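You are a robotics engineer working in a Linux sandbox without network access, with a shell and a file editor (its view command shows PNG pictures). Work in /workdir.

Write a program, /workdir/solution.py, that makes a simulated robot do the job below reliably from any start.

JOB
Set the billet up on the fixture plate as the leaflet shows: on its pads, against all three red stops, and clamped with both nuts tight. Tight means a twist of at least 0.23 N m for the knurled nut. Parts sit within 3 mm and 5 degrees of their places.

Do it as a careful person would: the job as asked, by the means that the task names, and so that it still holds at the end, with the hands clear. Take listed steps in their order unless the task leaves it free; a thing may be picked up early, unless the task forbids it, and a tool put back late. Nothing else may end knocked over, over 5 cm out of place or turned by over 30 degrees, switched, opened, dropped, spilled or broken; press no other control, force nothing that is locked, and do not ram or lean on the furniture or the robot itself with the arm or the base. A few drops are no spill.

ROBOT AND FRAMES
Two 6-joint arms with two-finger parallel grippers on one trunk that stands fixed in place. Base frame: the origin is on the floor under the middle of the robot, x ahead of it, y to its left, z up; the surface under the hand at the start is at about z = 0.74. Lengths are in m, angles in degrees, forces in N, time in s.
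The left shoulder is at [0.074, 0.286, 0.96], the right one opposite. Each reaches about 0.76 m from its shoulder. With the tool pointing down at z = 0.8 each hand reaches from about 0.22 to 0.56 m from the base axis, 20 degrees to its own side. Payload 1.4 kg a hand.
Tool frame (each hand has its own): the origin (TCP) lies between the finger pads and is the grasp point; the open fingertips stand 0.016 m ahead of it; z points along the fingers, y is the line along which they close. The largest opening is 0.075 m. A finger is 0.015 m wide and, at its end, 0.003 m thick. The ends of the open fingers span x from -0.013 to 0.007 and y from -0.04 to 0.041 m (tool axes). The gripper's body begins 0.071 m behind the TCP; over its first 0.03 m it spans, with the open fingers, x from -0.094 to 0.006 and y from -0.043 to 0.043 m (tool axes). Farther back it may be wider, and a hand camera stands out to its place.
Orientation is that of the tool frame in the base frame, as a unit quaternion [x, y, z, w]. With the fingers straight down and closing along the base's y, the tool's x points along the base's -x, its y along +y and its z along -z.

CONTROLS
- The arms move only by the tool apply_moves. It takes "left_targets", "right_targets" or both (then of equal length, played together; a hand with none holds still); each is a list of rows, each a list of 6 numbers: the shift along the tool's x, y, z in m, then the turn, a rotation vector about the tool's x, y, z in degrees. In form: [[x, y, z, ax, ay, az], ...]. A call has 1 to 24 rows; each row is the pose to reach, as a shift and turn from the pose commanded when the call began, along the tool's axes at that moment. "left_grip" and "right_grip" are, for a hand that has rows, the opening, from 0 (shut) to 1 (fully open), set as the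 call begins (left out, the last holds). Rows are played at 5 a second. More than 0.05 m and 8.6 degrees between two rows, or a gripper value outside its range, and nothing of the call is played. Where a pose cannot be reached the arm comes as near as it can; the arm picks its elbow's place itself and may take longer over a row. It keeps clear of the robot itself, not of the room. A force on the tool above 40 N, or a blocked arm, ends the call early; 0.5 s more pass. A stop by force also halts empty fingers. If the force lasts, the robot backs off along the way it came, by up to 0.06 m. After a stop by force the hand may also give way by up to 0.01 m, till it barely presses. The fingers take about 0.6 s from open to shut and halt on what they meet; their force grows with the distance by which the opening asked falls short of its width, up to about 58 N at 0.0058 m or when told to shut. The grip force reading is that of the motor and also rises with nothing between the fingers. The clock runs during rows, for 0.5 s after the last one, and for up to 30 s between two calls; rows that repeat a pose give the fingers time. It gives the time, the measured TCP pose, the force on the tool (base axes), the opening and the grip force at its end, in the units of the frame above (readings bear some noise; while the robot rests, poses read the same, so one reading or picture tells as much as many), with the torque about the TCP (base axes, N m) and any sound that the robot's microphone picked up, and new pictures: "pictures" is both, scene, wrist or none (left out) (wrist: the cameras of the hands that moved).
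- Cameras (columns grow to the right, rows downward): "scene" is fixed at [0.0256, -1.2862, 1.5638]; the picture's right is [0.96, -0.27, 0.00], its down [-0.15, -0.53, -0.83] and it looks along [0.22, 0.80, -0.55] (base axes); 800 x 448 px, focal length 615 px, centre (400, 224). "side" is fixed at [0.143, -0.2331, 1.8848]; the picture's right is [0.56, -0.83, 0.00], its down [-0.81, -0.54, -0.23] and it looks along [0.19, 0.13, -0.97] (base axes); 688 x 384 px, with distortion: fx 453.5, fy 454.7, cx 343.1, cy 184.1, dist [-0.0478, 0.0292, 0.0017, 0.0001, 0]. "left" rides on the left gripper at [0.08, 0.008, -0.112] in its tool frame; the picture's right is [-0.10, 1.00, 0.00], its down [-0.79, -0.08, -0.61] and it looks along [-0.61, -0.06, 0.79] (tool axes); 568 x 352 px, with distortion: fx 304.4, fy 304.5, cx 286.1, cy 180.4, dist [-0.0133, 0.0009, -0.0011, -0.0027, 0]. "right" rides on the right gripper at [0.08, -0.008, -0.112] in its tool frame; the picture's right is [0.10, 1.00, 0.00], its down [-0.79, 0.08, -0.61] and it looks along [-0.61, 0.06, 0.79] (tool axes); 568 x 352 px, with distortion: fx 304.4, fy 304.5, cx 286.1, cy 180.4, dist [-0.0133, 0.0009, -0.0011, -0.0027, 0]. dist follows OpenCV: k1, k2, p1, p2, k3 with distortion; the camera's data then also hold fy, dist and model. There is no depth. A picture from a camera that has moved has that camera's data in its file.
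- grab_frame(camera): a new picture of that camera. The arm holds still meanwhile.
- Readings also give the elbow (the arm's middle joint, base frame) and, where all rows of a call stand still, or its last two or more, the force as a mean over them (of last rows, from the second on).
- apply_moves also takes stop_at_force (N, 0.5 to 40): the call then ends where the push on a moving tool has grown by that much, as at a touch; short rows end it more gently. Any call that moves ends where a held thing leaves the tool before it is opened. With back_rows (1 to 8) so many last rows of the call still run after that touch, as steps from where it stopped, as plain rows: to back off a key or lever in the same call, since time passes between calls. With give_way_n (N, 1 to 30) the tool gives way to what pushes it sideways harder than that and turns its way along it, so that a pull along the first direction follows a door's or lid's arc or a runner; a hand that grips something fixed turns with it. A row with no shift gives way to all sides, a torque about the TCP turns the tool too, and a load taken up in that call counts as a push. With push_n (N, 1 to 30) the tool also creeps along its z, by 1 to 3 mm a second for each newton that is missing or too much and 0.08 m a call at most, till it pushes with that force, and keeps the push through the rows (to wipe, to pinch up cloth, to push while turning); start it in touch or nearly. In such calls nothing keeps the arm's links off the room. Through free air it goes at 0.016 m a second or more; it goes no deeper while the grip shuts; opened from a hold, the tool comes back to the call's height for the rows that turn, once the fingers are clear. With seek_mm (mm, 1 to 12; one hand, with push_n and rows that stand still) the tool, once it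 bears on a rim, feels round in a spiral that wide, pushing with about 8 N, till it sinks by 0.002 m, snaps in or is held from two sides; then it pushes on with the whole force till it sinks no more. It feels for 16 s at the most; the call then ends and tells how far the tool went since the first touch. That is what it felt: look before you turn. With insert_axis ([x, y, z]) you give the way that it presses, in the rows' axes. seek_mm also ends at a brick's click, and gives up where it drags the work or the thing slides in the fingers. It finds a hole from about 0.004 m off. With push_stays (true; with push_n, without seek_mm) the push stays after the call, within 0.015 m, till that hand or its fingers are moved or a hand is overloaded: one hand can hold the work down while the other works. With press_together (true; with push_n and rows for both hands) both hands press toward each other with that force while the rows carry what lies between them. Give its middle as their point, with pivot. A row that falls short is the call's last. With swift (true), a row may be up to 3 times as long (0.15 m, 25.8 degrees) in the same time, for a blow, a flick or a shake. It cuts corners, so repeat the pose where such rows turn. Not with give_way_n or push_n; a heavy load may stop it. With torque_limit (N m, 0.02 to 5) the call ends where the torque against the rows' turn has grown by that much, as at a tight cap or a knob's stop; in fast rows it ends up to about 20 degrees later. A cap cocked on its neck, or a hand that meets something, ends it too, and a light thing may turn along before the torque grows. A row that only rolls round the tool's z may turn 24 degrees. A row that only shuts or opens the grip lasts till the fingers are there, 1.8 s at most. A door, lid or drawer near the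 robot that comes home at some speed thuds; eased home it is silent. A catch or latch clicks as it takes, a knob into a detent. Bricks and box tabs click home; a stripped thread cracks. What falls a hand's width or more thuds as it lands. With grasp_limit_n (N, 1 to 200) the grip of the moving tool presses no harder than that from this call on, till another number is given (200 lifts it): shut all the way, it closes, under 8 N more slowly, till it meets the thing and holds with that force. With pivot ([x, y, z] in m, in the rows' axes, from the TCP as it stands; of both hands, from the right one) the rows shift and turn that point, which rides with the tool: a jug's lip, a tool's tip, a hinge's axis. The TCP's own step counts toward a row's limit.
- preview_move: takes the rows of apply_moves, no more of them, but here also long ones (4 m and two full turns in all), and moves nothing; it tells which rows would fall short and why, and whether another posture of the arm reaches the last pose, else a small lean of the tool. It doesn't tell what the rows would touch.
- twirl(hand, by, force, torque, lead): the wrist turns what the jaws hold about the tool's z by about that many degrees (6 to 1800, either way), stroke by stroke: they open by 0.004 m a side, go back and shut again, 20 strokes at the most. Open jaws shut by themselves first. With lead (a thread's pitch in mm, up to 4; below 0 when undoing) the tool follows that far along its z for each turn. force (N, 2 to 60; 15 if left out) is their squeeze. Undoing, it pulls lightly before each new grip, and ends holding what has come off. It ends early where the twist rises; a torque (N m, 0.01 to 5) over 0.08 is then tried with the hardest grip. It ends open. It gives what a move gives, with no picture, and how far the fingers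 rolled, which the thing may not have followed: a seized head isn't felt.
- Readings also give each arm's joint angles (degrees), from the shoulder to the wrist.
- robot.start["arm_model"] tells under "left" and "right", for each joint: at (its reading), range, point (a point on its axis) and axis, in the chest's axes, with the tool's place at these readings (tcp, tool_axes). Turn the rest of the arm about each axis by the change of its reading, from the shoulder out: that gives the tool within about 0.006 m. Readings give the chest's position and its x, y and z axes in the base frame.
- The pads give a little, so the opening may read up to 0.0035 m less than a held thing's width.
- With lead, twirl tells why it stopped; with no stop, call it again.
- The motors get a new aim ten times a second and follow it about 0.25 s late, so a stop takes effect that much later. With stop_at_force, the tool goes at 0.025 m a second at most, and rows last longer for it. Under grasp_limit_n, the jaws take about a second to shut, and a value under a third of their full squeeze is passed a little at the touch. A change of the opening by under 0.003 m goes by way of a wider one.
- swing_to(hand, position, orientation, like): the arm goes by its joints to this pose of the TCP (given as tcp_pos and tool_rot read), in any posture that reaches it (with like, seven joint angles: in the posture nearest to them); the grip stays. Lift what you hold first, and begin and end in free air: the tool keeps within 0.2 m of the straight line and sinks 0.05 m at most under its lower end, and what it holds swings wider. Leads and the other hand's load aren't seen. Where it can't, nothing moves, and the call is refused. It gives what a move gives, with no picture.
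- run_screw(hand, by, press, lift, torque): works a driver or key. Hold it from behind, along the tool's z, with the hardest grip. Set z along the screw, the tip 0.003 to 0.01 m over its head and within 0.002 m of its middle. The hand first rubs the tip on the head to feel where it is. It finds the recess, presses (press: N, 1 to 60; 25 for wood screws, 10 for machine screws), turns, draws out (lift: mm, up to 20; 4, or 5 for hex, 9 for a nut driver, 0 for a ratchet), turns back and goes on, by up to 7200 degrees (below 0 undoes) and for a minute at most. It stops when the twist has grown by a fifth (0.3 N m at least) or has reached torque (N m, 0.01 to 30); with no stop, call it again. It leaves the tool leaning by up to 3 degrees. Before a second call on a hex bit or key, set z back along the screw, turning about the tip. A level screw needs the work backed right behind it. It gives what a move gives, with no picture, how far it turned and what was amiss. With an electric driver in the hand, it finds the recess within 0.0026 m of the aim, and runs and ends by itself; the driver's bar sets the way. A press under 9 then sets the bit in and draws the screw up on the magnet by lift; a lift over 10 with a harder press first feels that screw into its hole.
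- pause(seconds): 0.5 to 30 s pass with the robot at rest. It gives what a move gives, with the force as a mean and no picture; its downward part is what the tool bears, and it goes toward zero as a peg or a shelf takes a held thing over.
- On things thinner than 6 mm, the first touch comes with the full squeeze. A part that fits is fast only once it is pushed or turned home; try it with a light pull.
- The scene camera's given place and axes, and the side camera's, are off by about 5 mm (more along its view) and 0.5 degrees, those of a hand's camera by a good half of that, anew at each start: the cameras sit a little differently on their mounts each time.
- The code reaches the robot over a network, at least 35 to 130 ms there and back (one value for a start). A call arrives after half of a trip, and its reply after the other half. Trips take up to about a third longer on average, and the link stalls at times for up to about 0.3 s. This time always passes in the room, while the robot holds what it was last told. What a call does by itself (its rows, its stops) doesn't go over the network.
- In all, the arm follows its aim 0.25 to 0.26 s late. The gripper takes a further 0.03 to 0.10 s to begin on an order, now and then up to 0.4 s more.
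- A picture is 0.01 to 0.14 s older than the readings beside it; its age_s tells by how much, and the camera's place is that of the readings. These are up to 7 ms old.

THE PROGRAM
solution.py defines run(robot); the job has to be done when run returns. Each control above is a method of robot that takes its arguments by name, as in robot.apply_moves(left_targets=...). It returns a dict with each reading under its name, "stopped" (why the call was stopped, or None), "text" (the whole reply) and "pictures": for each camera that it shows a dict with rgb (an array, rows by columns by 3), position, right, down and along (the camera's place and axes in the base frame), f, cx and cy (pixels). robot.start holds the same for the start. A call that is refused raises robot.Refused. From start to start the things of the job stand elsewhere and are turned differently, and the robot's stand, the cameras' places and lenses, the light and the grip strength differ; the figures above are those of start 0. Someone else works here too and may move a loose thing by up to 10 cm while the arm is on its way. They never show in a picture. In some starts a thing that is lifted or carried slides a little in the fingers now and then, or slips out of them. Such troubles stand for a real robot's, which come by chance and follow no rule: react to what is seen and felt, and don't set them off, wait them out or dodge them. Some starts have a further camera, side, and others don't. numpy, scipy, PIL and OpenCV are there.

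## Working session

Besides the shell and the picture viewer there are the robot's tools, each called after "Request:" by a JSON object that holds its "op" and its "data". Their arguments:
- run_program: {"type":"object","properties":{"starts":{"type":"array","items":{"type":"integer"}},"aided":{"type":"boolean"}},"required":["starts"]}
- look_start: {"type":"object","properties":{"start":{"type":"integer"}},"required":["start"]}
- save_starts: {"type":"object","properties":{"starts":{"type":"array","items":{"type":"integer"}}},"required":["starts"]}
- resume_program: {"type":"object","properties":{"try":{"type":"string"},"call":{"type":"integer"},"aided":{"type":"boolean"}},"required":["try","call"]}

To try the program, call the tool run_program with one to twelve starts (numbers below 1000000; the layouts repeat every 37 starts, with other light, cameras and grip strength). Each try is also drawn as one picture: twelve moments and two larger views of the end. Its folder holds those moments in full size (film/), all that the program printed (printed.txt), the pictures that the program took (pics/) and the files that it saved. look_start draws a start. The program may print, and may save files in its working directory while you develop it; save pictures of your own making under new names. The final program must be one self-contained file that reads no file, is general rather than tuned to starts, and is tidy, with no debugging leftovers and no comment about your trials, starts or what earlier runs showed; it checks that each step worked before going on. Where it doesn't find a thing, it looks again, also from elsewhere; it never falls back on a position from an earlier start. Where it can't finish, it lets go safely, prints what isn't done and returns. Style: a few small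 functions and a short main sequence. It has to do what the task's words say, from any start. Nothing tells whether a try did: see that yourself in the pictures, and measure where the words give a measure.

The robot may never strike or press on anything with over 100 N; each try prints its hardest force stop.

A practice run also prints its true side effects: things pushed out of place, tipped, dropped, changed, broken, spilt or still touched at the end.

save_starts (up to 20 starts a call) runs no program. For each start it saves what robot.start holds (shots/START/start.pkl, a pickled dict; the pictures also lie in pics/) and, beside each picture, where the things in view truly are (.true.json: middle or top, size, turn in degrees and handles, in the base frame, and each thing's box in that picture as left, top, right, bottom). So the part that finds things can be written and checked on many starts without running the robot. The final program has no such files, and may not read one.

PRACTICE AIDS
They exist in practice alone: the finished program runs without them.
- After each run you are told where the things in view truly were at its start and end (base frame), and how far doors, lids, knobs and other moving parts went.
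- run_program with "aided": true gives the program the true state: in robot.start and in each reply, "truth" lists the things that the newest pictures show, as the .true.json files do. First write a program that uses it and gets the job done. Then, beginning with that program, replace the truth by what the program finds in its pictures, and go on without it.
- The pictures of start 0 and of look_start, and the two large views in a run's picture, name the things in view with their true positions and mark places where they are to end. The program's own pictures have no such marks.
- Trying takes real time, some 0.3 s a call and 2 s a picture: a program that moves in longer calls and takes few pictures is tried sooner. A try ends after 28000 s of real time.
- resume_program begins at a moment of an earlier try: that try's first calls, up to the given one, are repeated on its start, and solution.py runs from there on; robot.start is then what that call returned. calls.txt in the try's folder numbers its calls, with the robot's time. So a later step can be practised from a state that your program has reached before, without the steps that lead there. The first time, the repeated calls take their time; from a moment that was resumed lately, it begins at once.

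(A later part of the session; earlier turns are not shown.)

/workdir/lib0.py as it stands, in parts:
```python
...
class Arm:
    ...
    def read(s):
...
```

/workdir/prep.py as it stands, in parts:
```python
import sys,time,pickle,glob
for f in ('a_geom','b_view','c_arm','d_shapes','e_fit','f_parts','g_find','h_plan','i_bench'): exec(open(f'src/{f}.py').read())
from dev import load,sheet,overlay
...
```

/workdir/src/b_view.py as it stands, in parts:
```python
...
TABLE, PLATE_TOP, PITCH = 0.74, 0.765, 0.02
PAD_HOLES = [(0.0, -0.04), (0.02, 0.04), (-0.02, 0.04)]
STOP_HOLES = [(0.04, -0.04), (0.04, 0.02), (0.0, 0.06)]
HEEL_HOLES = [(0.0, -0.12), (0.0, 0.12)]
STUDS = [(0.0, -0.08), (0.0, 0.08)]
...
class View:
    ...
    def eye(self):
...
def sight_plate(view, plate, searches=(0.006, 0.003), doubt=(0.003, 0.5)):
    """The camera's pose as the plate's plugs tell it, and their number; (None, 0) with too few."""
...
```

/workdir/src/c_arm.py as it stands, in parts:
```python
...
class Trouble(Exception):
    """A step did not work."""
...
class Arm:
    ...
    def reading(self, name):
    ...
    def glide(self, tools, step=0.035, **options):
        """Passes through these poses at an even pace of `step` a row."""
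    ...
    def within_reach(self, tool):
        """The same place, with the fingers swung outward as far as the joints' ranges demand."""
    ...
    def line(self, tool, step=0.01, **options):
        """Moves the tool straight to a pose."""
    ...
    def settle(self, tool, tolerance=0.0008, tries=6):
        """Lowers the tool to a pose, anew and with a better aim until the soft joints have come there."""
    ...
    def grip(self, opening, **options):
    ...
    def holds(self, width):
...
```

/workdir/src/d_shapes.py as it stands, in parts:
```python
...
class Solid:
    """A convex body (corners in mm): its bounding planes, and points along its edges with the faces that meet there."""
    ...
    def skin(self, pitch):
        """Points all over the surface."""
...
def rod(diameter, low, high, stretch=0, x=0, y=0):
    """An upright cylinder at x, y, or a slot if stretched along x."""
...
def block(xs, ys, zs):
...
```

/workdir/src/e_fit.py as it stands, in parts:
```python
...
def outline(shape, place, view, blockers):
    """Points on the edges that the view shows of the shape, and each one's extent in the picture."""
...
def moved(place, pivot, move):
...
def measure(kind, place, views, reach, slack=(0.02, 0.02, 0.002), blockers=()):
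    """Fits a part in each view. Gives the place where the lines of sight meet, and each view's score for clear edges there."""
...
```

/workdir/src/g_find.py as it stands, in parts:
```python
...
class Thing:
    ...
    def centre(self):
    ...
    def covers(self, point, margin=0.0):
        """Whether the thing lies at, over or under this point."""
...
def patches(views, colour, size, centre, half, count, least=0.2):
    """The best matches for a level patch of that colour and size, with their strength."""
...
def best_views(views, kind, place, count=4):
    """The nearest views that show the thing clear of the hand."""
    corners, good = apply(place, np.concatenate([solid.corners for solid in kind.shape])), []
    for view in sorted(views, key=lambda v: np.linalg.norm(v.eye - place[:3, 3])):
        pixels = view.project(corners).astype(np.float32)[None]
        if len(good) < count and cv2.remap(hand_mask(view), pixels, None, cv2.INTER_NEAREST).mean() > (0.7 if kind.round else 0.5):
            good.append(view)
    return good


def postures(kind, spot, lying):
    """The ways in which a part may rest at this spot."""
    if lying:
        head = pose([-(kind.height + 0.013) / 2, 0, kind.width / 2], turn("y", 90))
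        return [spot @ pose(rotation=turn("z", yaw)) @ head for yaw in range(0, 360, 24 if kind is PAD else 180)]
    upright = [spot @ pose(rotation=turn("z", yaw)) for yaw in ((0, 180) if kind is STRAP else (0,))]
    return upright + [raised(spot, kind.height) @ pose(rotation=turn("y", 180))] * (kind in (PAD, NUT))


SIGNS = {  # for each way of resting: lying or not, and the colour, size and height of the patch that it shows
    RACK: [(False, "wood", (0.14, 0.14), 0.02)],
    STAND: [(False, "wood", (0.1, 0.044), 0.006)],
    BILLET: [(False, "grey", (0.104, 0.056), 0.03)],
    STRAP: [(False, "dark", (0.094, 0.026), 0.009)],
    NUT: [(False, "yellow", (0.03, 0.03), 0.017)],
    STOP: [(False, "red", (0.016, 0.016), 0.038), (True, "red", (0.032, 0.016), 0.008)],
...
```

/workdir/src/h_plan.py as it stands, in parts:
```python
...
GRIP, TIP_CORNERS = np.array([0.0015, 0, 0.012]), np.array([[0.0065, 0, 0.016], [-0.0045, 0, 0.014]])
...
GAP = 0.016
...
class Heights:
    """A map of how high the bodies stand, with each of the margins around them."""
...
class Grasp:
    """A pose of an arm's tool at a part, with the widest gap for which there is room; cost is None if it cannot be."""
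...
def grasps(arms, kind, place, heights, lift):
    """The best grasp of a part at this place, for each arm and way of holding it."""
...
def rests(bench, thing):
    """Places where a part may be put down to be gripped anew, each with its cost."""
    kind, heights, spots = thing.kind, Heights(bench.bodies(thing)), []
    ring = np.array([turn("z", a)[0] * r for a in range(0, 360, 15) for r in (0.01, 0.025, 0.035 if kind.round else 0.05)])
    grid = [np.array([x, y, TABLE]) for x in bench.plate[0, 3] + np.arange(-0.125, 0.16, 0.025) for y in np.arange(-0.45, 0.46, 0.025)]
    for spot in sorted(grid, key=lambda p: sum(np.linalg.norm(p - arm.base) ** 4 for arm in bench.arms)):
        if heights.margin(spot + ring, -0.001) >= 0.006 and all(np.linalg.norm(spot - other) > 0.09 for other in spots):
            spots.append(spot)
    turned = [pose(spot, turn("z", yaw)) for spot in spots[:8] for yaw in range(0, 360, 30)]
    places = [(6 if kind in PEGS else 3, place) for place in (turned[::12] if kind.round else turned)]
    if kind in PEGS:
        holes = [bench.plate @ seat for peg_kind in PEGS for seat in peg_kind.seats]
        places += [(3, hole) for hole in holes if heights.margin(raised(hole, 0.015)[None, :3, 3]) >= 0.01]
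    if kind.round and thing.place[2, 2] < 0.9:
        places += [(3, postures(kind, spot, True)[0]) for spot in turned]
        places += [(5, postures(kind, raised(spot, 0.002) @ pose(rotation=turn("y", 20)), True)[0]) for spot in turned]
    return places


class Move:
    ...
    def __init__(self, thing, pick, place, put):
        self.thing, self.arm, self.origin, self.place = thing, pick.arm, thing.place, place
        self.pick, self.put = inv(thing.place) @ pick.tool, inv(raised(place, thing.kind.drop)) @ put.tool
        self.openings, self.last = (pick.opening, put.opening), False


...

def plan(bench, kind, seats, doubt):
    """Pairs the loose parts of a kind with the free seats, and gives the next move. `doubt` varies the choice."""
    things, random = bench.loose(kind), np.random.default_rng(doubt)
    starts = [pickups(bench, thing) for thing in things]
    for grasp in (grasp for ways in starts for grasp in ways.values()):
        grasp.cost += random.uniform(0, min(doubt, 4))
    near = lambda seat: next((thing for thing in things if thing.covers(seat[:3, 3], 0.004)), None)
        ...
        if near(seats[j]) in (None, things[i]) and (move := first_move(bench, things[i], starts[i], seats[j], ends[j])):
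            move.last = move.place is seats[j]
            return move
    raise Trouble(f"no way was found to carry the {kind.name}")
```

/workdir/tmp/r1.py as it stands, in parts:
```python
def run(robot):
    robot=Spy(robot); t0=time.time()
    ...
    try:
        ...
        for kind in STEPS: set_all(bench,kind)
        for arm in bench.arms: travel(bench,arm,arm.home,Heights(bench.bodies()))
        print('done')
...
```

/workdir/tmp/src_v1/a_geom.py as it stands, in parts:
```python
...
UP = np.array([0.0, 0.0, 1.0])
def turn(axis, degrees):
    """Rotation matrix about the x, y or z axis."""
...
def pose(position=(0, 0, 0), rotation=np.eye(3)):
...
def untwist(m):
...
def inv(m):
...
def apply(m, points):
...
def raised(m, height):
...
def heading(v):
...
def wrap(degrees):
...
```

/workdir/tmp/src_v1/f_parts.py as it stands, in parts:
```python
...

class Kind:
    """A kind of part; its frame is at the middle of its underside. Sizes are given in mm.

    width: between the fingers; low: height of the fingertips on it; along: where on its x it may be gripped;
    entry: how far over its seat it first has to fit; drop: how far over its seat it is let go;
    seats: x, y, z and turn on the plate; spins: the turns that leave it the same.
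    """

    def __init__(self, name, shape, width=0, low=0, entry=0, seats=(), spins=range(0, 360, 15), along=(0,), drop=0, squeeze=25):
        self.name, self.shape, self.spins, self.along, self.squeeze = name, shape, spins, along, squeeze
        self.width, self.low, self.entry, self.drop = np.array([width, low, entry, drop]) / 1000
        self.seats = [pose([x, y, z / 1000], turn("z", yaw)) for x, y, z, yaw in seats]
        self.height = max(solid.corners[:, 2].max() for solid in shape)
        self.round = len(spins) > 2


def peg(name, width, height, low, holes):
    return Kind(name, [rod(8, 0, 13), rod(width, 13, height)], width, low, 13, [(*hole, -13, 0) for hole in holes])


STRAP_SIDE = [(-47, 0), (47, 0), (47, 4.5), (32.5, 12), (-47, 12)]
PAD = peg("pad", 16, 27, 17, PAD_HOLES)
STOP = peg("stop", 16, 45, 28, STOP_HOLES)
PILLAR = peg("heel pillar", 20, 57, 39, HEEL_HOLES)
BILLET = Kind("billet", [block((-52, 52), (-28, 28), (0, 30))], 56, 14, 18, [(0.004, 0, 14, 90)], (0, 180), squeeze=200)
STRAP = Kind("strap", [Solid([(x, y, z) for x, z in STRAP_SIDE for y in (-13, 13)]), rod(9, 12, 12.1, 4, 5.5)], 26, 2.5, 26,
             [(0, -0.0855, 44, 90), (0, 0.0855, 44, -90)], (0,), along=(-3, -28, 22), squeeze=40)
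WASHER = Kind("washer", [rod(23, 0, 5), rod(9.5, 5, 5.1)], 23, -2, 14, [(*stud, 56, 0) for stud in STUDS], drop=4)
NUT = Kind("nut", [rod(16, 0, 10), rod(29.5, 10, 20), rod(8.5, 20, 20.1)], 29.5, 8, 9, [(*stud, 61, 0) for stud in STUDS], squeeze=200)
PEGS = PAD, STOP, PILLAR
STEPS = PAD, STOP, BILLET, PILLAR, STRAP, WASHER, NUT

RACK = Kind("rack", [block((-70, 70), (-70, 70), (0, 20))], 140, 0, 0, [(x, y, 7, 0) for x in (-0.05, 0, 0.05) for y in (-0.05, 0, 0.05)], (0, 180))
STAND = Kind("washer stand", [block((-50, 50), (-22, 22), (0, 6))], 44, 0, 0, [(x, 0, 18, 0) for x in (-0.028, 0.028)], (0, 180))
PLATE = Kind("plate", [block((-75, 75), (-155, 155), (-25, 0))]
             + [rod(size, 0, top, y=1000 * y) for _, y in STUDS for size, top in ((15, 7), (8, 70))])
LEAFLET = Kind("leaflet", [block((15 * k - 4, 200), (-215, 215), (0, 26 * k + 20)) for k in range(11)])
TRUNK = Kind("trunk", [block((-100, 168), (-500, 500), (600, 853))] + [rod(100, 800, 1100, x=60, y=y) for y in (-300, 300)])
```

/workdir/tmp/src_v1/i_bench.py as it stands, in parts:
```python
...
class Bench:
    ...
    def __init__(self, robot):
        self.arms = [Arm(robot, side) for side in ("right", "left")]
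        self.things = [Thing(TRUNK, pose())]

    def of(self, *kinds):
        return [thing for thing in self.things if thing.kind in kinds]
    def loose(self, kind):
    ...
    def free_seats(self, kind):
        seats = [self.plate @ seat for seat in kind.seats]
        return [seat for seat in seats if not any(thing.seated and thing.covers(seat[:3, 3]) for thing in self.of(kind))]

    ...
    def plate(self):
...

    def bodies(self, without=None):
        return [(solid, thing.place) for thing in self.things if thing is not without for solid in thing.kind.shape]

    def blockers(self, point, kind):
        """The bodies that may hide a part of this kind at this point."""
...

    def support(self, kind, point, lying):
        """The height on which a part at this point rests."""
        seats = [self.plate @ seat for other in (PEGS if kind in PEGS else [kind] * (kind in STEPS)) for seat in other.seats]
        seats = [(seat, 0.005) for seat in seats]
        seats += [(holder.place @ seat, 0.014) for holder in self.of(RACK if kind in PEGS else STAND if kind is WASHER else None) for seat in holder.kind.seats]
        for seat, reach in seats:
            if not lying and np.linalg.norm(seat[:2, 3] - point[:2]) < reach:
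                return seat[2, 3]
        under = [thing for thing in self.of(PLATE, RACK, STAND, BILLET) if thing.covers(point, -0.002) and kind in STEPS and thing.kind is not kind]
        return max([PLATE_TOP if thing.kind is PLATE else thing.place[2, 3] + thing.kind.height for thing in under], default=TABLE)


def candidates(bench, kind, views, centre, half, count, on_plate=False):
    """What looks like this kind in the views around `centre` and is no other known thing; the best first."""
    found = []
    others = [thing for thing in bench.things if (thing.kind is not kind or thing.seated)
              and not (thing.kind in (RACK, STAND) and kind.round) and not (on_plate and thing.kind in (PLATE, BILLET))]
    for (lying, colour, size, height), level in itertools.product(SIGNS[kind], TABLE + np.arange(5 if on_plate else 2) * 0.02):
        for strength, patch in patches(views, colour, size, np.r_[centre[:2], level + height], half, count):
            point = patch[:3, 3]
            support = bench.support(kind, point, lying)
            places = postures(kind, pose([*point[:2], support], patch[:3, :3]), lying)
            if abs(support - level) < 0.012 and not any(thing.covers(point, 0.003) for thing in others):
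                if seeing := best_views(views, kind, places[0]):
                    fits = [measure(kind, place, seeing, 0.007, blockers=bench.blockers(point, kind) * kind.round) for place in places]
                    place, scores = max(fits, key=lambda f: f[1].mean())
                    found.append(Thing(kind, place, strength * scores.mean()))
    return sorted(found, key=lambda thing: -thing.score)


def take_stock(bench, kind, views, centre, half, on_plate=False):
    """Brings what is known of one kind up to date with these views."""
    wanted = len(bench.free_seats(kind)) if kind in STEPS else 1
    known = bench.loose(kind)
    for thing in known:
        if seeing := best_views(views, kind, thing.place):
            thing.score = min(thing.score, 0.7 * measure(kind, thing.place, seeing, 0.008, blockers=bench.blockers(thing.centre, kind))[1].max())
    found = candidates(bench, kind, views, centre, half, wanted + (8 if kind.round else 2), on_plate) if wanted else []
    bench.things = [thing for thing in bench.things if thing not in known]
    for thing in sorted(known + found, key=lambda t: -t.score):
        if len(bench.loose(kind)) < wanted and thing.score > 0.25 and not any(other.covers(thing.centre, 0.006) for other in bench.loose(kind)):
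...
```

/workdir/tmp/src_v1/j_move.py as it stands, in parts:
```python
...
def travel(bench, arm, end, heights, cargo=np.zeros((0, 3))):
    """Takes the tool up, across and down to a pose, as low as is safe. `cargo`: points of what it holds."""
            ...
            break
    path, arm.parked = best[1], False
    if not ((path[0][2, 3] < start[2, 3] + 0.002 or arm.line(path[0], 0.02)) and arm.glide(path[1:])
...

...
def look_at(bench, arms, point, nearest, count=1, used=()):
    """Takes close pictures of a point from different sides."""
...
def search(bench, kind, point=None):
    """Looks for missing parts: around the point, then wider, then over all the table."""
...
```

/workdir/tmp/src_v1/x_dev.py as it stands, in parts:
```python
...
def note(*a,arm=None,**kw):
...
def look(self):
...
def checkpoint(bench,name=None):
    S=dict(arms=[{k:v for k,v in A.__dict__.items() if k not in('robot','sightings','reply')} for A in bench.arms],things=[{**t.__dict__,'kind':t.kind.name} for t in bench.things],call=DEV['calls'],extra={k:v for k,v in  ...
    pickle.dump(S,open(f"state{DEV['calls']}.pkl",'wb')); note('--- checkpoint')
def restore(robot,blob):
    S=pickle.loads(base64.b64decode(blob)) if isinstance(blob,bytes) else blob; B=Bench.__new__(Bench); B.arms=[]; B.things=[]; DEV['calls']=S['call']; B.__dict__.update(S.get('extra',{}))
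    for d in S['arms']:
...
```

View /workdir/tmp/a.png

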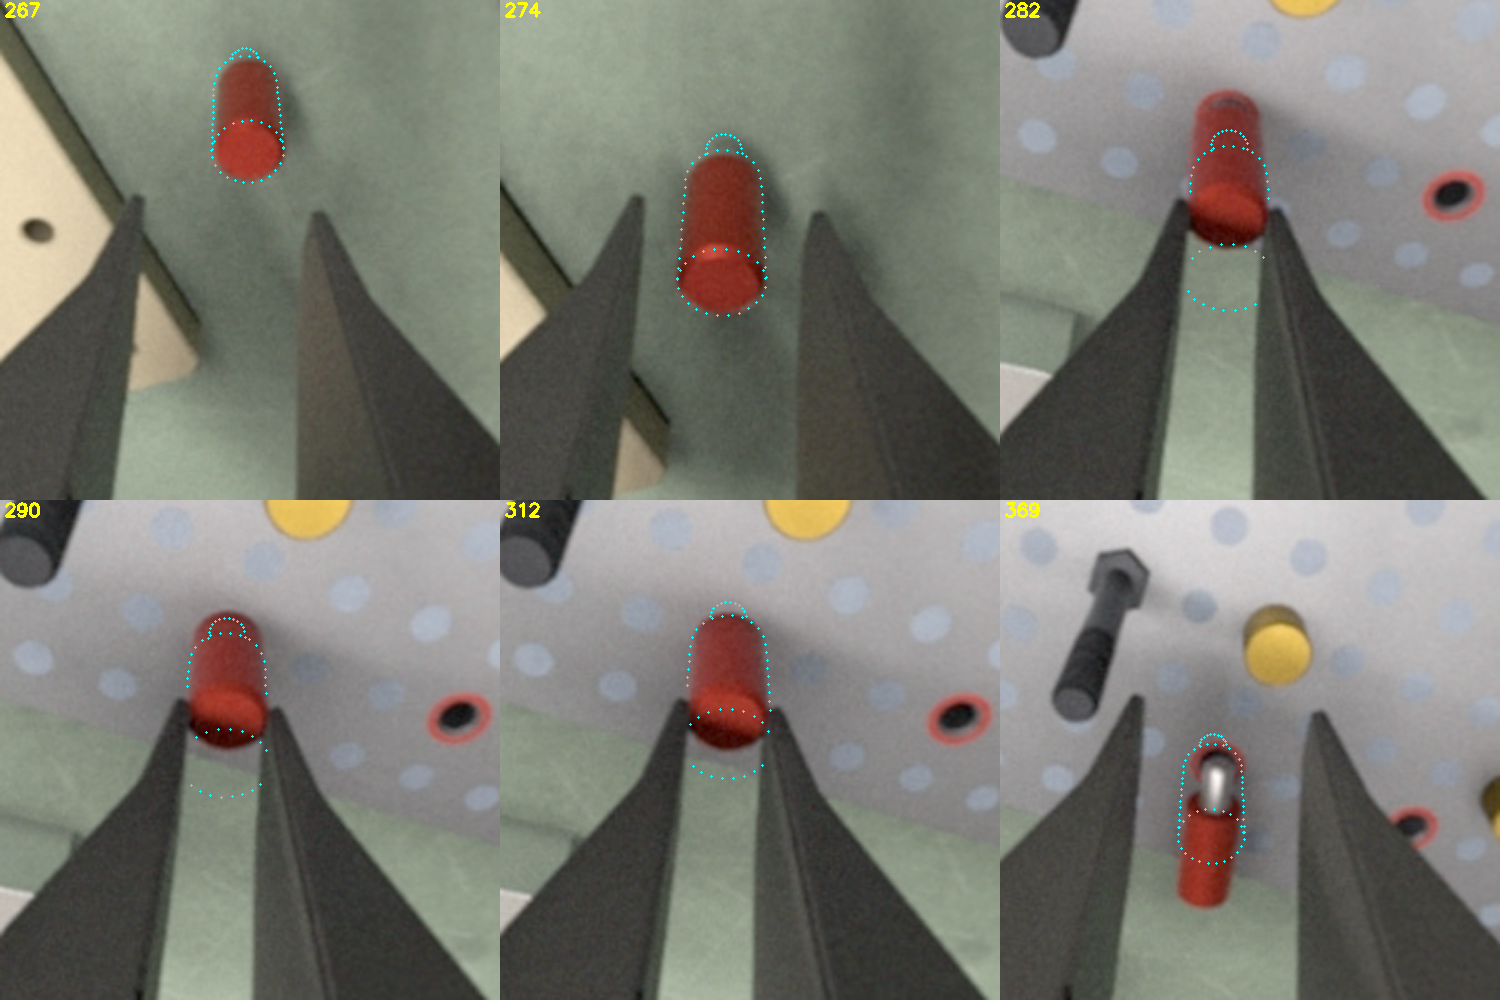

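```bash
cd /workdir && python - <<'E'
def sub(f,a,b,n=1):
    s=open(f).read(); assert s.count(a)>=1,(f,a); open(f,'w').write(s.replace(a,b) if n==0 else s.replace(a,b,n))
def cut(f,a,b,new):
    s=open(f).read(); i=s.index(a); j=s.index(b,i) if b else len(s); open(f,'w').write(s[:i]+new+s[j:])
f='src/f_parts.py'
cut(f,'class Kind','RACK = ','''class Kind:
    """A kind of part; its frame is at the middle of its underside. Sizes are given in mm.

    width: between the fingers; low: height of the fingertips on it; along: where on its x it may be gripped;
    entry: how far over its seat it first has to fit; drop: how far over its seat it is let go;
    seats: x, y, z and turn on the plate; spins: the turns that leave it the same; tilts: those at which it can rest.
    """

    def __init__(self, name, shape, width=0, low=0, entry=0, seats=(), spins=range(0, 360, 15), tilts=(0,), along=(0,), drop=0):
        self.name, self.shape, self.spins, self.tilts, self.along = name, shape, spins, tilts, along
        self.width, self.low, self.entry, self.drop = np.array([width, low, entry, drop]) / 1000
        self.seats = [pose([x, y, z / 1000], turn("z", yaw)) for x, y, z, yaw in seats]
        self.corners = np.concatenate([solid.corners for solid in shape])
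        self.height, self.round = self.corners[:, 2].max(), len(spins) > 2

    def laid(self, spot, tilt):
        """The part's place when it rests at this tilt with its main body over the spot."""
        axes = turn("y", tilt)
        return spot @ pose([-axes[0] @ self.shape[0].corners.mean(axis=0), 0, -np.min(self.corners @ axes[2])], axes)

    def like(self, place, other):
        """The same place, with the part turned about its own axis to match another place as far as it is symmetric."""
        spin = inv(place) @ other
        spin = heading([spin[0, 0] + spin[1, 1], spin[1, 0] - spin[0, 1]])
        return place @ pose(rotation=turn("z", spin if self.round else min(self.spins, key=lambda s: abs(wrap(s - spin)))))


def peg(name, width, height, low, holes):
    return Kind(name, [rod(width, 13, height), rod(8, 0, 13)], width, low, 13, [(*hole, -13, 0) for hole in holes], tilts=(0, 90, 180))


STRAP_SIDE = [(-47, 0), (47, 0), (47, 4.5), (32.5, 12), (-47, 12)]
PAD = peg("pad", 16, 27, 17, PAD_HOLES)
STOP = peg("stop", 16, 45, 28, STOP_HOLES)
PILLAR = peg("heel pillar", 20, 57, 39, HEEL_HOLES)
BILLET = Kind("billet", [block((-52, 52), (-28, 28), (0, 30))], 56, 14, 18, [(0.004, 0, 14, 90)], (0, 180))
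STRAP = Kind("strap", [Solid([(x, y, z) for x, z in STRAP_SIDE for y in (-13, 13)]), rod(9, 12, 12.1, 4, 5.5)], 26, 2.5, 26,
             [(0, -0.0855, 44, 90), (0, 0.0855, 44, -90)], (0,), along=(-3, -28, 22))
WASHER = Kind("washer", [rod(23, 0, 5), rod(9.5, 5, 5.1)], 23, -2, 14, [(*stud, 56, 0) for stud in STUDS], drop=4)
NUT = Kind("nut", [rod(29.5, 10, 20), rod(16, 0, 10), rod(8.5, 20, 20.1)], 29.5, 8, 9, [(*stud, 61, 0) for stud in STUDS], tilts=(0, 56, 90, 180))
PEGS = PAD, STOP, PILLAR
STEPS = PAD, STOP, BILLET, PILLAR, STRAP, WASHER, NUT

''')
f='src/g_find.py'
sub(f,'apply(place, np.concatenate([solid.corners for solid in kind.shape]))','apply(place, kind.corners)')
cut(f,'def postures','SIGNS','''def best_posture(kind, spot, lying, views, blockers):
    """Of the ways in which a part may rest at this spot, the one with the most edges in the views, and its score."""
    def tried(place, seeing):
        place, scores = measure(kind, place, seeing, 0.007, blockers=blockers)
        return scores @ [np.linalg.norm(outline(kind.shape, place, view, blockers)[1], axis=1).sum() for view in seeing], place, scores.mean()

    yaws = (range(0, 360, 24) if kind in (PAD, NUT) else (0, 180)) if lying or kind is STRAP else (0,)
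    places = [kind.laid(spot @ pose(rotation=turn("z", yaw)), tilt) for tilt in kind.tilts if (tilt % 180 > 0) == lying for yaw in yaws]
    if len(places) > 4:
        places = sorted(places, key=lambda place: -tried(place, views[:1])[0])[:4]
    return max((tried(place, views) for place in places), key=lambda t: t[0])[1:]


''')
sub(f,'''NUT: [(False, "yellow", (0.03, 0.03), 0.017)],''','''NUT: [(False, "yellow", (0.03, 0.03), 0.017), (True, "yellow", (0.026, 0.026), 0.014)],''')
f='src/i_bench.py'
cut(f,'    def bodies','    def blockers','''    def seat_of(self, thing, height=0.003):
        """The free seat that a thing is in or at most this far over, or None."""
        for seat in self.free_seats(thing.kind):
            seat = thing.kind.like(seat, thing.place)
            miss = np.abs(untwist(inv(seat) @ thing.place))
            if max(miss[:2]) < (0.002 if thing.kind is BILLET else 0.0026) and miss[2] < height and max(miss[3:]) < 3:
                return seat
        return None

    def bodies(self, without=None):
        return [(solid, thing.place) for thing in self.things if thing is not without for solid in thing.kind.shape]

''')
cut(f,'    def support',None,'''    def support(self, kind, point, lying):
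        """The height on which a part at this point rests, and whether that is a seat of its own kind."""
        seats = [(seat, 0.012 if kind in (STRAP, BILLET) else 0.005, True) for seat in self.free_seats(kind) if kind in STEPS]
        seats += [(self.plate @ seat, 0.005, False) for other in PEGS if kind in PEGS for seat in other.seats]
        seats += [(holder.place @ seat, 0.014, False) for holder in self.of(RACK if kind in PEGS else STAND if kind is WASHER else None) for seat in holder.kind.seats]
        for seat, reach, own in seats:
            if not lying and np.linalg.norm(seat[:2, 3] - point[:2]) < reach:
                return seat[2, 3], own
        under = [thing for thing in self.of(PLATE, RACK, STAND, BILLET) if thing.covers(point, -0.002) and kind in STEPS and thing.kind is not kind]
        return max([PLATE_TOP if thing.kind is PLATE else thing.place[2, 3] + thing.kind.height for thing in under], default=TABLE), False


def candidates(bench, kind, views, centre, half, count, on_plate=False):
    """What looks like this kind in the views around `centre` and is no other known thing; the best first."""
    found = []
    others = [thing for thing in bench.things if (thing.kind is not kind or thing.seated)
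              and not (thing.kind in (RACK, STAND) and kind.round) and not (on_plate and thing.kind in (PLATE, BILLET))]
    for (lying, colour, size, height), level in itertools.product(SIGNS[kind], TABLE + np.arange(6 if on_plate else 2) * 0.02):
        for strength, patch in patches(views, colour, size, np.r_[centre[:2], level + height], half, count):
            point = patch[:3, 3]
            support, own = bench.support(kind, point, lying)
            spot = pose([*point[:2], support], patch[:3, :3])
            if abs(support - level) < 0.012 and (own and on_plate or not any(thing.covers(point, 0.003) for thing in others)):
                if seeing := best_views(views, kind, kind.laid(spot, 90 * lying)):
                    place, score = best_posture(kind, spot, lying, seeing, bench.blockers(point, kind) * kind.round)
                    misled = sum(other is kind and np.linalg.norm(where[:2] - point[:2]) < 0.012 for other, where in bench.misses)
                    found.append(Thing(kind, place, strength * score * 0.6**misled))
    return sorted(found, key=lambda thing: -thing.score)


def take_stock(bench, kind, views, centre, half, on_plate=False):
    """Brings what is known of one kind up to date with these views."""
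    wanted = len(bench.free_seats(kind)) if kind in STEPS else 1
    known = bench.loose(kind)
    for thing in known:
        if seeing := best_views(views, kind, thing.place):
            thing.score = min(thing.score, 0.7 * measure(kind, thing.place, seeing, 0.008, blockers=bench.blockers(thing.centre, kind))[1].max())
    found = candidates(bench, kind, views, centre, half, wanted + (8 if kind.round else 2), on_plate) if wanted else []
    bench.things = [thing for thing in bench.things if thing not in known]
    for thing in sorted(known + found, key=lambda t: -t.score):
        if len(bench.loose(kind)) < wanted and thing.score > 0.25 and not any(other.covers(thing.centre, 0.006) for other in bench.loose(kind)):
            bench.things.append(thing)
''')
sub(f,'''        self.things = [Thing(TRUNK, pose())]
''','''        self.things = [Thing(TRUNK, pose())]
        self.misses = []  # kind and point of each part that was looked or felt for in vain
''')
sub(f,'''        return [seat for seat in seats if not any(thing.seated and thing.covers(seat[:3, 3]) for thing in self.of(kind))]''','''        return [seat for seat in seats if not any(thing.seated and thing.covers(seat[:3, 3]) for thing in self.of(kind))]''')
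f='src/h_plan.py'
sub(f,'''postures(kind, spot, True)[0]) for spot in turned]
        places += [(5, postures(kind, raised(spot, 0.002) @ pose(rotation=turn("y", 20)), True)[0]) for spot in turned]''','''kind.laid(spot, 90)) for spot in turned]
        places += [(5, kind.laid(spot, 110)) for spot in turned]''')
sub(f,'''        self.openings, self.last = (pick.opening, put.opening), False''','''        self.openings = pick.opening, put.opening''')
sub(f,'''            move.last = move.place is seats[j]
''','')
sub('src/j_move.py','''    path, arm.parked = best[1], False''','''    path, arm.parked, arm.bias = best[1], False, np.zeros(6)''')
E
cat > src/k_do.py <<'E'


# ---------------------------------------------------------------- picking and placing

SQUEEZE = 100  # N: more than the fingers can give
NUDGES = [(0, 0), (0, 0), (1, 0), (-1, 0), (0, 0), (2, 0), (-2, 0), (0, 0.8), (0, -0.8), (0, 0), (3.2, 0), (-3.2, 0), (4.5, 0), (-4.5, 0)]


def study(bench, arms, thing, count, used=()):
    """Close views of a thing; a long one is seen from farther and from two sides."""
    return look_at(bench, arms, thing.centre, *((0.17, count) if thing.kind.round else (0.27, 2)), used)


def refine(bench, thing, views, slack=0.002):
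    """Corrects a thing's place from views, of which the last has to show it there. `slack`: how unsure its height is."""
    place, scores = measure(thing.kind, thing.place, views, 0.004 + slack / 2, (0.02, 0.02, slack), bench.blockers(thing.centre, thing.kind))
    note("refine", np.round(scores, 2), np.round(1000 * (place - thing.place)[:3, 3], 1), arm=views[-1].arm, kind=thing.kind, place=place)
    if min(scores[-1], scores.mean()) < 0.45:
        bench.misses.append((thing.kind, thing.centre))
        raise Trouble(f"the {thing.kind.name} is no longer where it was")
    thing.place = place


def approach(bench, move):
    """Brings the open hand over the part, and finds that again. Gives the views, or None if it lies otherwise than planned."""
    arm, thing, kind = move.arm, move.thing, move.thing.kind
    hover = arm.within_reach(raised(thing.place @ move.pick, 0.05))
    views = study(bench, [arm], thing, 1, [(hover @ arm.mount)[:3, 3]])
    travel(bench, arm, hover, Heights(bench.bodies()))
    views.append(arm.look())
    found = candidates(bench, kind, views, thing.centre, (0.04 if kind.round else 0.09,) * 2, 2, bench.of(PLATE)[0].covers(thing.centre))
    found = [other for other in found if other.score > 0.45 and np.linalg.norm(other.centre - thing.centre) < 0.03]
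    note("approach", [(round(f.score, 2), np.round(1000 * (f.centre - thing.centre), 1)) for f in found[:2]])
    if found:
        thing.place, thing.score = kind.like(found[0].place, thing.place), found[0].score
    refine(bench, thing, views)
    change = untwist(inv(move.origin) @ thing.place)
    if np.linalg.norm(change[3:]) < 20 and Grasp(arm, thing.place @ move.pick, move.openings[0] - GAP, 0.02, Heights(bench.bodies(thing))).cost is not None:
        return views
    return None


def pick(bench, move, views):
    """Grips the part and lifts it a little; gives its pose in the tool frame."""
    arm, thing, kind = move.arm, move.thing, move.thing.kind
    tool = lambda: thing.place @ move.pick
    arm.grip(move.openings[0])
    arm.settle(arm.within_reach(raised(tool(), kind.height - kind.low + 0.01)), 0.003, 3)
    arm.settle(tool(), 0.003, 2)
    refine(bench, thing, views + [arm.look()])
    if np.linalg.norm((arm.tool - tool())[:3, 3]) > 0.0012:
        arm.settle(tool(), 0.0012, 5)
    shift = apply(inv(arm.tool) @ tool(), GRIP) - GRIP
    arm.grip(0, grasp_limit_n=SQUEEZE)
    note("gripped", arm.reading("opening"), np.round(1000 * shift, 1), arm=arm)
    if not arm.holds(kind.width) or not arm.line(arm.within_reach(raised(arm.target, kind.entry + 0.014)), 0.006):
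        bench.misses.append((kind, thing.centre))
        raise Trouble(f"the {kind.name} was not picked up")
    return pose(shift * [1, 0, 1]) @ inv(move.put)


def on_plate(bench, view):
    """The shift that takes a place on the plate to where this view has it."""
    camera, plugs = sight_plate(view, bench.plate)
    note("plugs", plugs)
    return np.eye(4) if camera is None else view.pose @ inv(camera)


def check_hold(arm, kind):
    if not arm.holds(kind.width):
        raise Trouble(f"the {kind.name} slipped out of the fingers")


def line_up(bench, move, held):
    """Looks at the held part, which may have slid down, and at the plate. Gives its pose in the tool frame, and its place as this arm has it."""
    arm, kind = move.arm, move.thing.kind
    view = arm.look()
    check_hold(arm, kind)
    place = pose((on_plate(bench, view) @ move.place)[:3, 3], move.place[:3, :3])
    fits = [measure(kind, raised(view.tool @ held, -slide), [view], 0.004, (0.003, 0.003, 0.003 + slide)) for slide in np.arange(0, 0.02, 0.004)]
    seen, scores = max(fits, key=lambda f: f[1][0] + 0.2 * (f is fits[0]))
    note("line up", np.round(1000 * (place - move.place)[:3, 3], 1), np.round([f[1][0] for f in fits], 2), np.round(1000 * (inv(view.tool) @ seen - held)[:3, 3], 1), arm=arm, kind=kind, place=seen, seat=place, before=view.tool @ held)
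    return inv(view.tool) @ seen if scores[0] > 0.5 else held, place


def insert(bench, move, held):
    """Lowers the part into its hole or over its stud, trying again a little to the side where it does not go."""
    arm, kind = move.arm, move.thing.kind
    for ahead, aside in NUDGES:
        if ahead == aside == 0:
            held, place = line_up(bench, move, held)
        tool = place @ inv(held)
        tool[:3, 3] += 0.0015 * (ahead * np.cross(tool[:3, 1], UP) + aside * tool[:3, 1])
        arm.settle(raised(tool, kind.entry + 0.004))
        before = arm.tool
        arm.line(raised(tool, kind.drop - 0.004), 0.003)
        check_hold(arm, kind)
        miss = (arm.tool - tool)[:3, 3]
        note("insert", ahead, aside, np.round(1000 * (before - tool)[:2, 3], 1), np.round(1000 * (arm.tool @ held - place)[:3, 3], 1), np.round(arm.reading("contact_force")), arm=arm)
        if start_thread(bench, move, tool, place) if kind is NUT else miss[2] < kind.entry - 0.006 and np.hypot(*miss[:2]) < 0.01:
            return
        arm.line(raised(tool, kind.entry + 0.01), 0.006)
    raise Trouble(f"the {kind.name} did not go to its place")


def set_billet(bench, move, held):
    """Sets the billet on its pads a little short of the stops, then slides it against them."""
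    arm, toward = move.arm, bench.plate[:3, :3] @ [1, 1, 0]
    held, place = line_up(bench, move, held)
    at = lambda press, height: pose(press * toward + height * UP) @ place @ inv(held)
    arm.settle(at(-0.006, BILLET.entry + 0.006), 0.002, 3)
    arm.settle(at(-0.005, 0.0015), 0.002, 3)
    note("billet low", np.round(1000 * (arm.tool @ held - place)[:3, 3], 1), np.round(arm.reading("contact_force")), arm=arm)
    for press, height in ((0.02, -0.002), (0.02, -0.016), (0.005, -0.014)):
        arm.line(at(press, height), 0.003)
        note("billet", np.round(1000 * (arm.tool @ held - place)[:3, 3], 1), np.round(arm.reading("contact_force")), arm=arm)
    check_hold(arm, BILLET)


def set_down(arm, tool):
    """Lowers what the hand holds onto a level place."""
    arm.settle(raised(tool, 0.008), 0.002, 3)
    arm.line(raised(tool, -0.003), 0.003)


def let_go(arm, opening):
    arm.grip(max(opening, arm.reading("opening")))
    arm.line(arm.within_reach(raised(arm.tool, 0.05)), 0.008)


def bring(bench, move, place, held):
    """Carries the held part to just over a place."""
    kind = move.thing.kind
    cargo = apply(held, np.concatenate([solid.skin(0.008) for solid in kind.shape]))
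    travel(bench, move.arm, move.arm.within_reach(raised(place @ inv(held), kind.entry + 0.018)), Heights(bench.bodies(move.thing)), cargo)


def carry(bench, move):
    """Takes one part to its seat or to a rest on the way there. After a mishap, what the hand still holds goes back."""
    arm, thing, kind = move.arm, move.thing, move.thing.kind
    views = approach(bench, move)
    if views is None:
        return
    try:
        held = pick(bench, move, views)
        if not bench.of(PLATE)[0].covers(move.place[:3, 3]):
            bring(bench, move, move.place, held)
            set_down(arm, raised(move.place, kind.drop) @ inv(held))
        else:
            if kind is NUT:
                move.place = turning(arm, move.place @ inv(held), move.place, Heights(bench.bodies(thing)), 90)[-1] @ held
            bring(bench, move, move.place, held)
            (set_billet if kind is BILLET else insert)(bench, move, held)
        thing.place = move.place
    except Trouble:
        if arm.holds(kind.width):
            bring(bench, move, thing.place, inv(move.pick))
            set_down(arm, thing.place @ move.pick)
        else:
            thing.place = arm.tool @ inv(move.pick)
        raise
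    finally:
        let_go(arm, move.openings[1])


def confirm(bench, thing):
    """Looks from two sides whether a part is in its seat."""
    views = study(bench, [arm for arm in bench.arms if not arm.parked] or bench.arms, thing, 2)
    for view in views:
        view.pose = inv(on_plate(bench, view)) @ view.pose
    refine(bench, thing, views, 0.008 if thing.kind is NUT else 0.003)
    seat = bench.seat_of(thing)
    note("confirm", seat is not None, *[np.round(untwist(inv(thing.kind.like(s, thing.place)) @ thing.place) * [1e3, 1e3, 1e3, 1, 1, 1], 1) for s in bench.free_seats(thing.kind) if np.linalg.norm((s - thing.place)[:3, 3]) < 0.02])
    if seat is not None:
        thing.place, thing.seated = seat, True


def set_all(bench, kind):
    """Brings a part of this kind to each of its seats, looking and trying again after a mishap."""
    mishaps, lost = 0, None
    for _ in range(8 + 5 * len(kind.seats)):
        if not bench.free_seats(kind) or mishaps > MISHAPS:
            break
        checkpoint(bench)
        thing = None
        try:
            if lost is not None or not bench.loose(kind):
                point, lost = lost, None
                search(bench, kind, point)
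            thing = next((t for t in bench.loose(kind) if bench.seat_of(t, 0.012 if kind is NUT else 0.003) is not None), None)
            if thing is None:
                move = plan(bench, kind, mishaps)
                thing = move.thing
                carry(bench, move)
                continue
            if kind is NUT:
                tighten(bench, thing)
            confirm(bench, thing)
        except Trouble as trouble:
            note("TROUBLE", trouble)
            mishaps += 1
            if thing := thing or min(bench.loose(kind), key=lambda t: t.score, default=None):
                bench.things.remove(thing)
                lost = thing.centre
    if bench.free_seats(kind):
        raise Trouble(f"a {kind.name} is not in its place")


# ---------------------------------------------------------------- the nuts

TIGHT = 0.5  # N m: twice what the job asks, as the joints' friction shows in the reading


def turning(arm, tool, stud, heights, degrees):
    """The poses through which the hand is free to turn about a stud, by so many degrees at the most."""
    poses = (moved(tool, stud[:3, 3], np.r_[np.zeros(5), angle]) for angle in np.linspace(0, degrees, abs(degrees) // 5 + 1)[1:])
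    return [tool, *itertools.takewhile(lambda p: Grasp(arm, p, NUT.width, 0.03, heights).cost is not None, poses)]


def start_thread(bench, move, tool, place):
    """Turns the nut onto the end of the stud, and tries with a light pull whether it has taken."""
    arm = move.arm
    poses = turning(arm, raised(tool, 0.001), place, Heights(bench.bodies(move.thing)), -170)
    arm.glide(poses)
    check_hold(arm, NUT)
    low = arm.tool[2, 3]
    arm.line(raised(poses[-1], 0.022), 0.006)
    taken = arm.tool[2, 3] - low < 0.006
    note("thread", 5 * len(poses), round(1000 * (arm.tool[2, 3] - low), 1), np.round(arm.reading("contact_force")), arm=arm)
    arm.glide([raised(poses[-1], 0.005)] if taken else [raised(tool, 0.02) for tool in poses[::-1]])
    return taken


def tighten(bench, nut):
    """Turns a nut down, stroke by stroke, until the twist has twice stopped the hand."""
    heights, stud = Heights(bench.bodies(nut)), pose([*nut.place[:2, 3], PLATE_TOP + NUT.seats[0][2, 3] + 0.002])
    choices = [(grasp, turning(grasp.arm, turning(grasp.arm, grasp.tool, stud, heights, 85)[-1], stud, heights, -170))
               for grasp in grasps(bench.arms, NUT, stud, heights, 0.03).values()]
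    if not choices:
        raise Trouble("a nut is out of reach")
    grasp, poses = max(choices, key=lambda c: len(c[1]) / (3 + c[0].cost))
    arm, stops, turned = grasp.arm, 0, 0
    travel(bench, arm, arm.within_reach(raised(grasp.tool, 0.04)), heights)
    shift = pose(apply(on_plate(bench, arm.look()), stud[:3, 3]) - stud[:3, 3])
    poses = [shift @ tool for tool in poses]
    arm.line(shift @ grasp.tool, 0.006, opening=NUT.width + GAP)
    note("tighten", arm.side, round(np.degrees(np.arccos(-grasp.tool[2, 2] * 0.999999))), 5 * len(poses))
    for _ in range(5000 // (5 * len(poses))):
        arm.glide(poses[min(range(len(poses)), key=lambda k: np.abs(poses[k] - arm.tool).sum())::-1])
        arm.settle(poses[0], 0.0015, 3)
        arm.grip(0, grasp_limit_n=SQUEEZE)
        if not arm.holds(NUT.width):
            break
        stops = 0 if arm.glide(poses, torque_limit=TIGHT) else stops + 1
        note("stroke", stops, round(np.linalg.norm(untwist(inv(poses[0]) @ arm.tool)[3:])), np.round(1000 * (arm.tool - poses[-1])[:3, 3], 1), arm.reading("ft_torque"), arm.reading("opening"))
        arm.grip(NUT.width + GAP)
        if stops == 2:
            break
    let_go(arm, NUT.width + GAP)
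    if stops < 2:
        raise Trouble("a nut did not come tight")
E
python - <<'E'
def sub(f,a,b,n=1):
    s=open(f).read(); assert s.count(a)>=1,(f,a); open(f,'w').write(s.replace(a,b) if n==0 else s.replace(a,b,n))
f='/workdir/src/h_plan.py'
sub(f,'def plan(bench, kind, seats, doubt):','def plan(bench, kind, doubt):')
sub(f,'things, random = bench.loose(kind), np.random.default_rng(doubt)','things, seats, random = bench.loose(kind), bench.free_seats(kind), np.random.default_rng(doubt)')
sub('/workdir/src/k_do.py','SQUEEZE = 100','MISHAPS = 3  # with one kind of part, before giving up\nSQUEEZE = 100')
sub('/workdir/src/x_dev.py',"B.__dict__.update(S.get('extra',{}))","B.misses=[]")
sub('/workdir/src/x_dev.py',",extra={k:v for k,v in bench.__dict__.items() if k not in ('arms','things','views')}","")
sub('/workdir/tmp/r1.py',"        for arm in bench.arms: travel","        for nut in bench.of(NUT): tighten(bench,nut)\n        for arm in bench.arms: travel")
E
cat tmp/m5.py; python mk.py tmp/r1.py
```

```text
from prep import *
C=np.array([.51,-.06,0]); H=(.39,.66)
for st in STARTS:
    B,V,T=survey(st)
    TT=[Thing(*truth_place(t)) for t in T if t['name']!='leaflet']; t0=time.time()
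    L=find_leaflet(V,B.plate); B.things.append(L); print('==',st,L.place[:2,3],round(heading(L.place[:,0])),round(L.score,2))
    for K in SIGNS:
        out=[]; need=1 if K in (RACK,STAND) else len(K.seats)
        cs=candidates(B,K,V,C,H,need+(2 if not K.round else 8)); k=0
        for th in cs:
            if any(t.covers(th.centre,.006) for t in B.of(K)): continue
            n=min(TT,key=lambda t:np.linalg.norm(t.centre-th.centre)); d=np.linalg.norm(n.centre-th.centre)
            ok=n.kind is K and d<.03 and abs(n.place[2,2]-th.place[2,2])<.3 and (K is not STRAP or n.place[:3,0]@th.place[:3,0]>.9)
            out.append(f"{'*' if ok else '' if d>.022 else n.kind.name[:3]}{'L' if abs(th.place[2,2])<.5 else 'I' if th.place[2,2]<0 else 'U'}{th.score:.2f}")
            if k<need: B.things.append(th)
            k+=1
        print(f'{K.name[:4]}',*out[:need+2],end=' | ')
    print(round(time.time()-t0),'s')
```

```bash
cd /workdir && sed -i 's/pose(\[-axes\[0\] @ self.shape\[0\].corners.mean(axis=0), 0,/pose([-axes[0, 2] * self.shape[0].corners[:, 2].mean(), 0,/' src/f_parts.py && sed -i "s/'h_plan','i_bench'/'h_plan','i_bench'/" prep.py && /usr/bin/time -v python - < tmp/m5.py 2>&1 | egrep -v "^\s+(Command|User|System|Percent|Elapsed|Average|Major|Minor|Vol|Invol|Swaps|File|Socket|Signals|Page|Exit)"
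```

```text
bash: line 109: /usr/bin/time: No such file or directory
```

```bash
cd /workdir && (cat tmp/m5.py; echo "import resource; print(resource.getrusage(0).ru_maxrss/1e3)") | python - 2>&1 | cut -c1-330
```

```text
== 100 [ 0.73 -0.05] -10 0.84
rack *U1.65 U0.02 | wash *U1.03 | bill *U1.10 | stra *U1.42 *U1.32 U0.46 U0.17 | nut *U1.51 *U1.38 padI0.47 padU0.40 | stop *U1.54 *L1.17 *U1.15 L0.42 L0.18 | pad *U1.49 *U1.36 *U1.35 | wash *U1.10 *U1.02 U0.20 | heel *U0.93 *U0.77 L0.34 U0.09 | 17 s
== 101 [ 0.76 -0.18] 4 0.84
rack *U1.55 U0.02 | wash wasU1.06 | bill *U1.20 | stra *U1.57 *U1.40 U0.21 | nut *U1.85 *U1.45 padI0.42 padU0.38 | stop *U1.42 *U1.40 *U1.22 L0.45 L0.42 | pad *U1.59 *U1.52 *U1.32 | wash *U1.03 wasU0.96 | heel *U0.89 *U0.63 U0.11 U0.08 | 19 s
== 111 [ 0.64 -0.18] -2 0.73
rack *U1.38 | wash *U1.07 | bill *U0.96 U0.15 | stra *U1.67 *U1.49 U0.21 U0.18 | nut *U1.57 *U1.52 padI0.29 padI0.27 | stop *U1.27 *U1.09 *U1.07 L0.70 L0.16 | pad *U1.12 *U1.03 *L0.70 | wash *U1.16 *U1.13 | heel *U0.88 *U0.85 U0.27 U0.22 | 19 s
== 120 [0.72 0.  ] 0 0.81
rack *U1.53 | wash *U1.08 | bill *U1.16 | stra *U1.49 *U1.33 U0.24 | nut *U1.67 *U1.58 padI0.35 padU0.34 | stop *U1.31 *U1.29 *U1.16 L0.24 I0.10 | pad *U1.27 *U1.02 *I0.47 | wash *U1.03 *U1.00 U0.28 | heel *U1.12 *U0.71 L0.41 U0.16 | 21 s
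== 125 [ 0.61 -0.15] -10 0.83
rack *U1.47 | wash *U0.99 | bill *U1.51 | stra *U1.43 *U1.27 | nut *U1.66 *U1.51 padI0.28 padI0.25 | stop *U1.65 *U1.19 *U0.94 L0.40 L0.32 | pad *U1.40 *U1.26 *U0.87 U0.20 | wash *U0.96 *U0.93 | heel *U1.00 *U0.97 U0.20 L0.19 | 25 s
== 128 [ 0.72 -0.12] -6 0.8
rack *U1.33 U0.02 | wash *U0.82 | bill *U1.23 | stra *U1.39 *U1.38 U0.37 | nut *U1.48 *U1.42 padI0.32 padI0.27 | stop *U1.42 *U1.35 *U1.14 L0.21 U0.09 | pad *U1.14 *U1.07 *U1.04 | wash *U0.98 *U0.86 heeU0.20 heeU0.19 | heel *L0.79 *U0.64 L0.27 I0.22 | 26 s
== 134 [ 0.83 -0.1 ] -6 0.84
rack *U1.60 wasU0.01 | wash *U1.11 | bill *U1.20 | stra *U1.59 *U1.49 U0.10 | nut *U1.70 *U1.65 padI0.41 padI0.39 | stop *U1.47 *U1.33 *U1.31 stoI0.18 | pad *U1.43 *U1.42 *U1.24 | wash *U1.16 *U1.15 U0.12 | heel *U1.02 *U0.39 U0.24 I0.22 | 23 s
== 146 [ 0.69 -0.05] 18 0.82
rack *U1.47 | wash *U1.00 | bill *U1.53 | stra *U1.15 *U1.13 | nut *U1.62 *U1.48 padI0.39 padI0.36 | stop *U1.82 *U1.32 *U1.31 stoL0.15 | pad *U1.76 *U1.33 *U1.29 | wash *U1.29 *U1.23 U0.32 heeU0.12 | heel *U0.98 *L0.80 L0.28 I0.25 | 30 s
444.42
```

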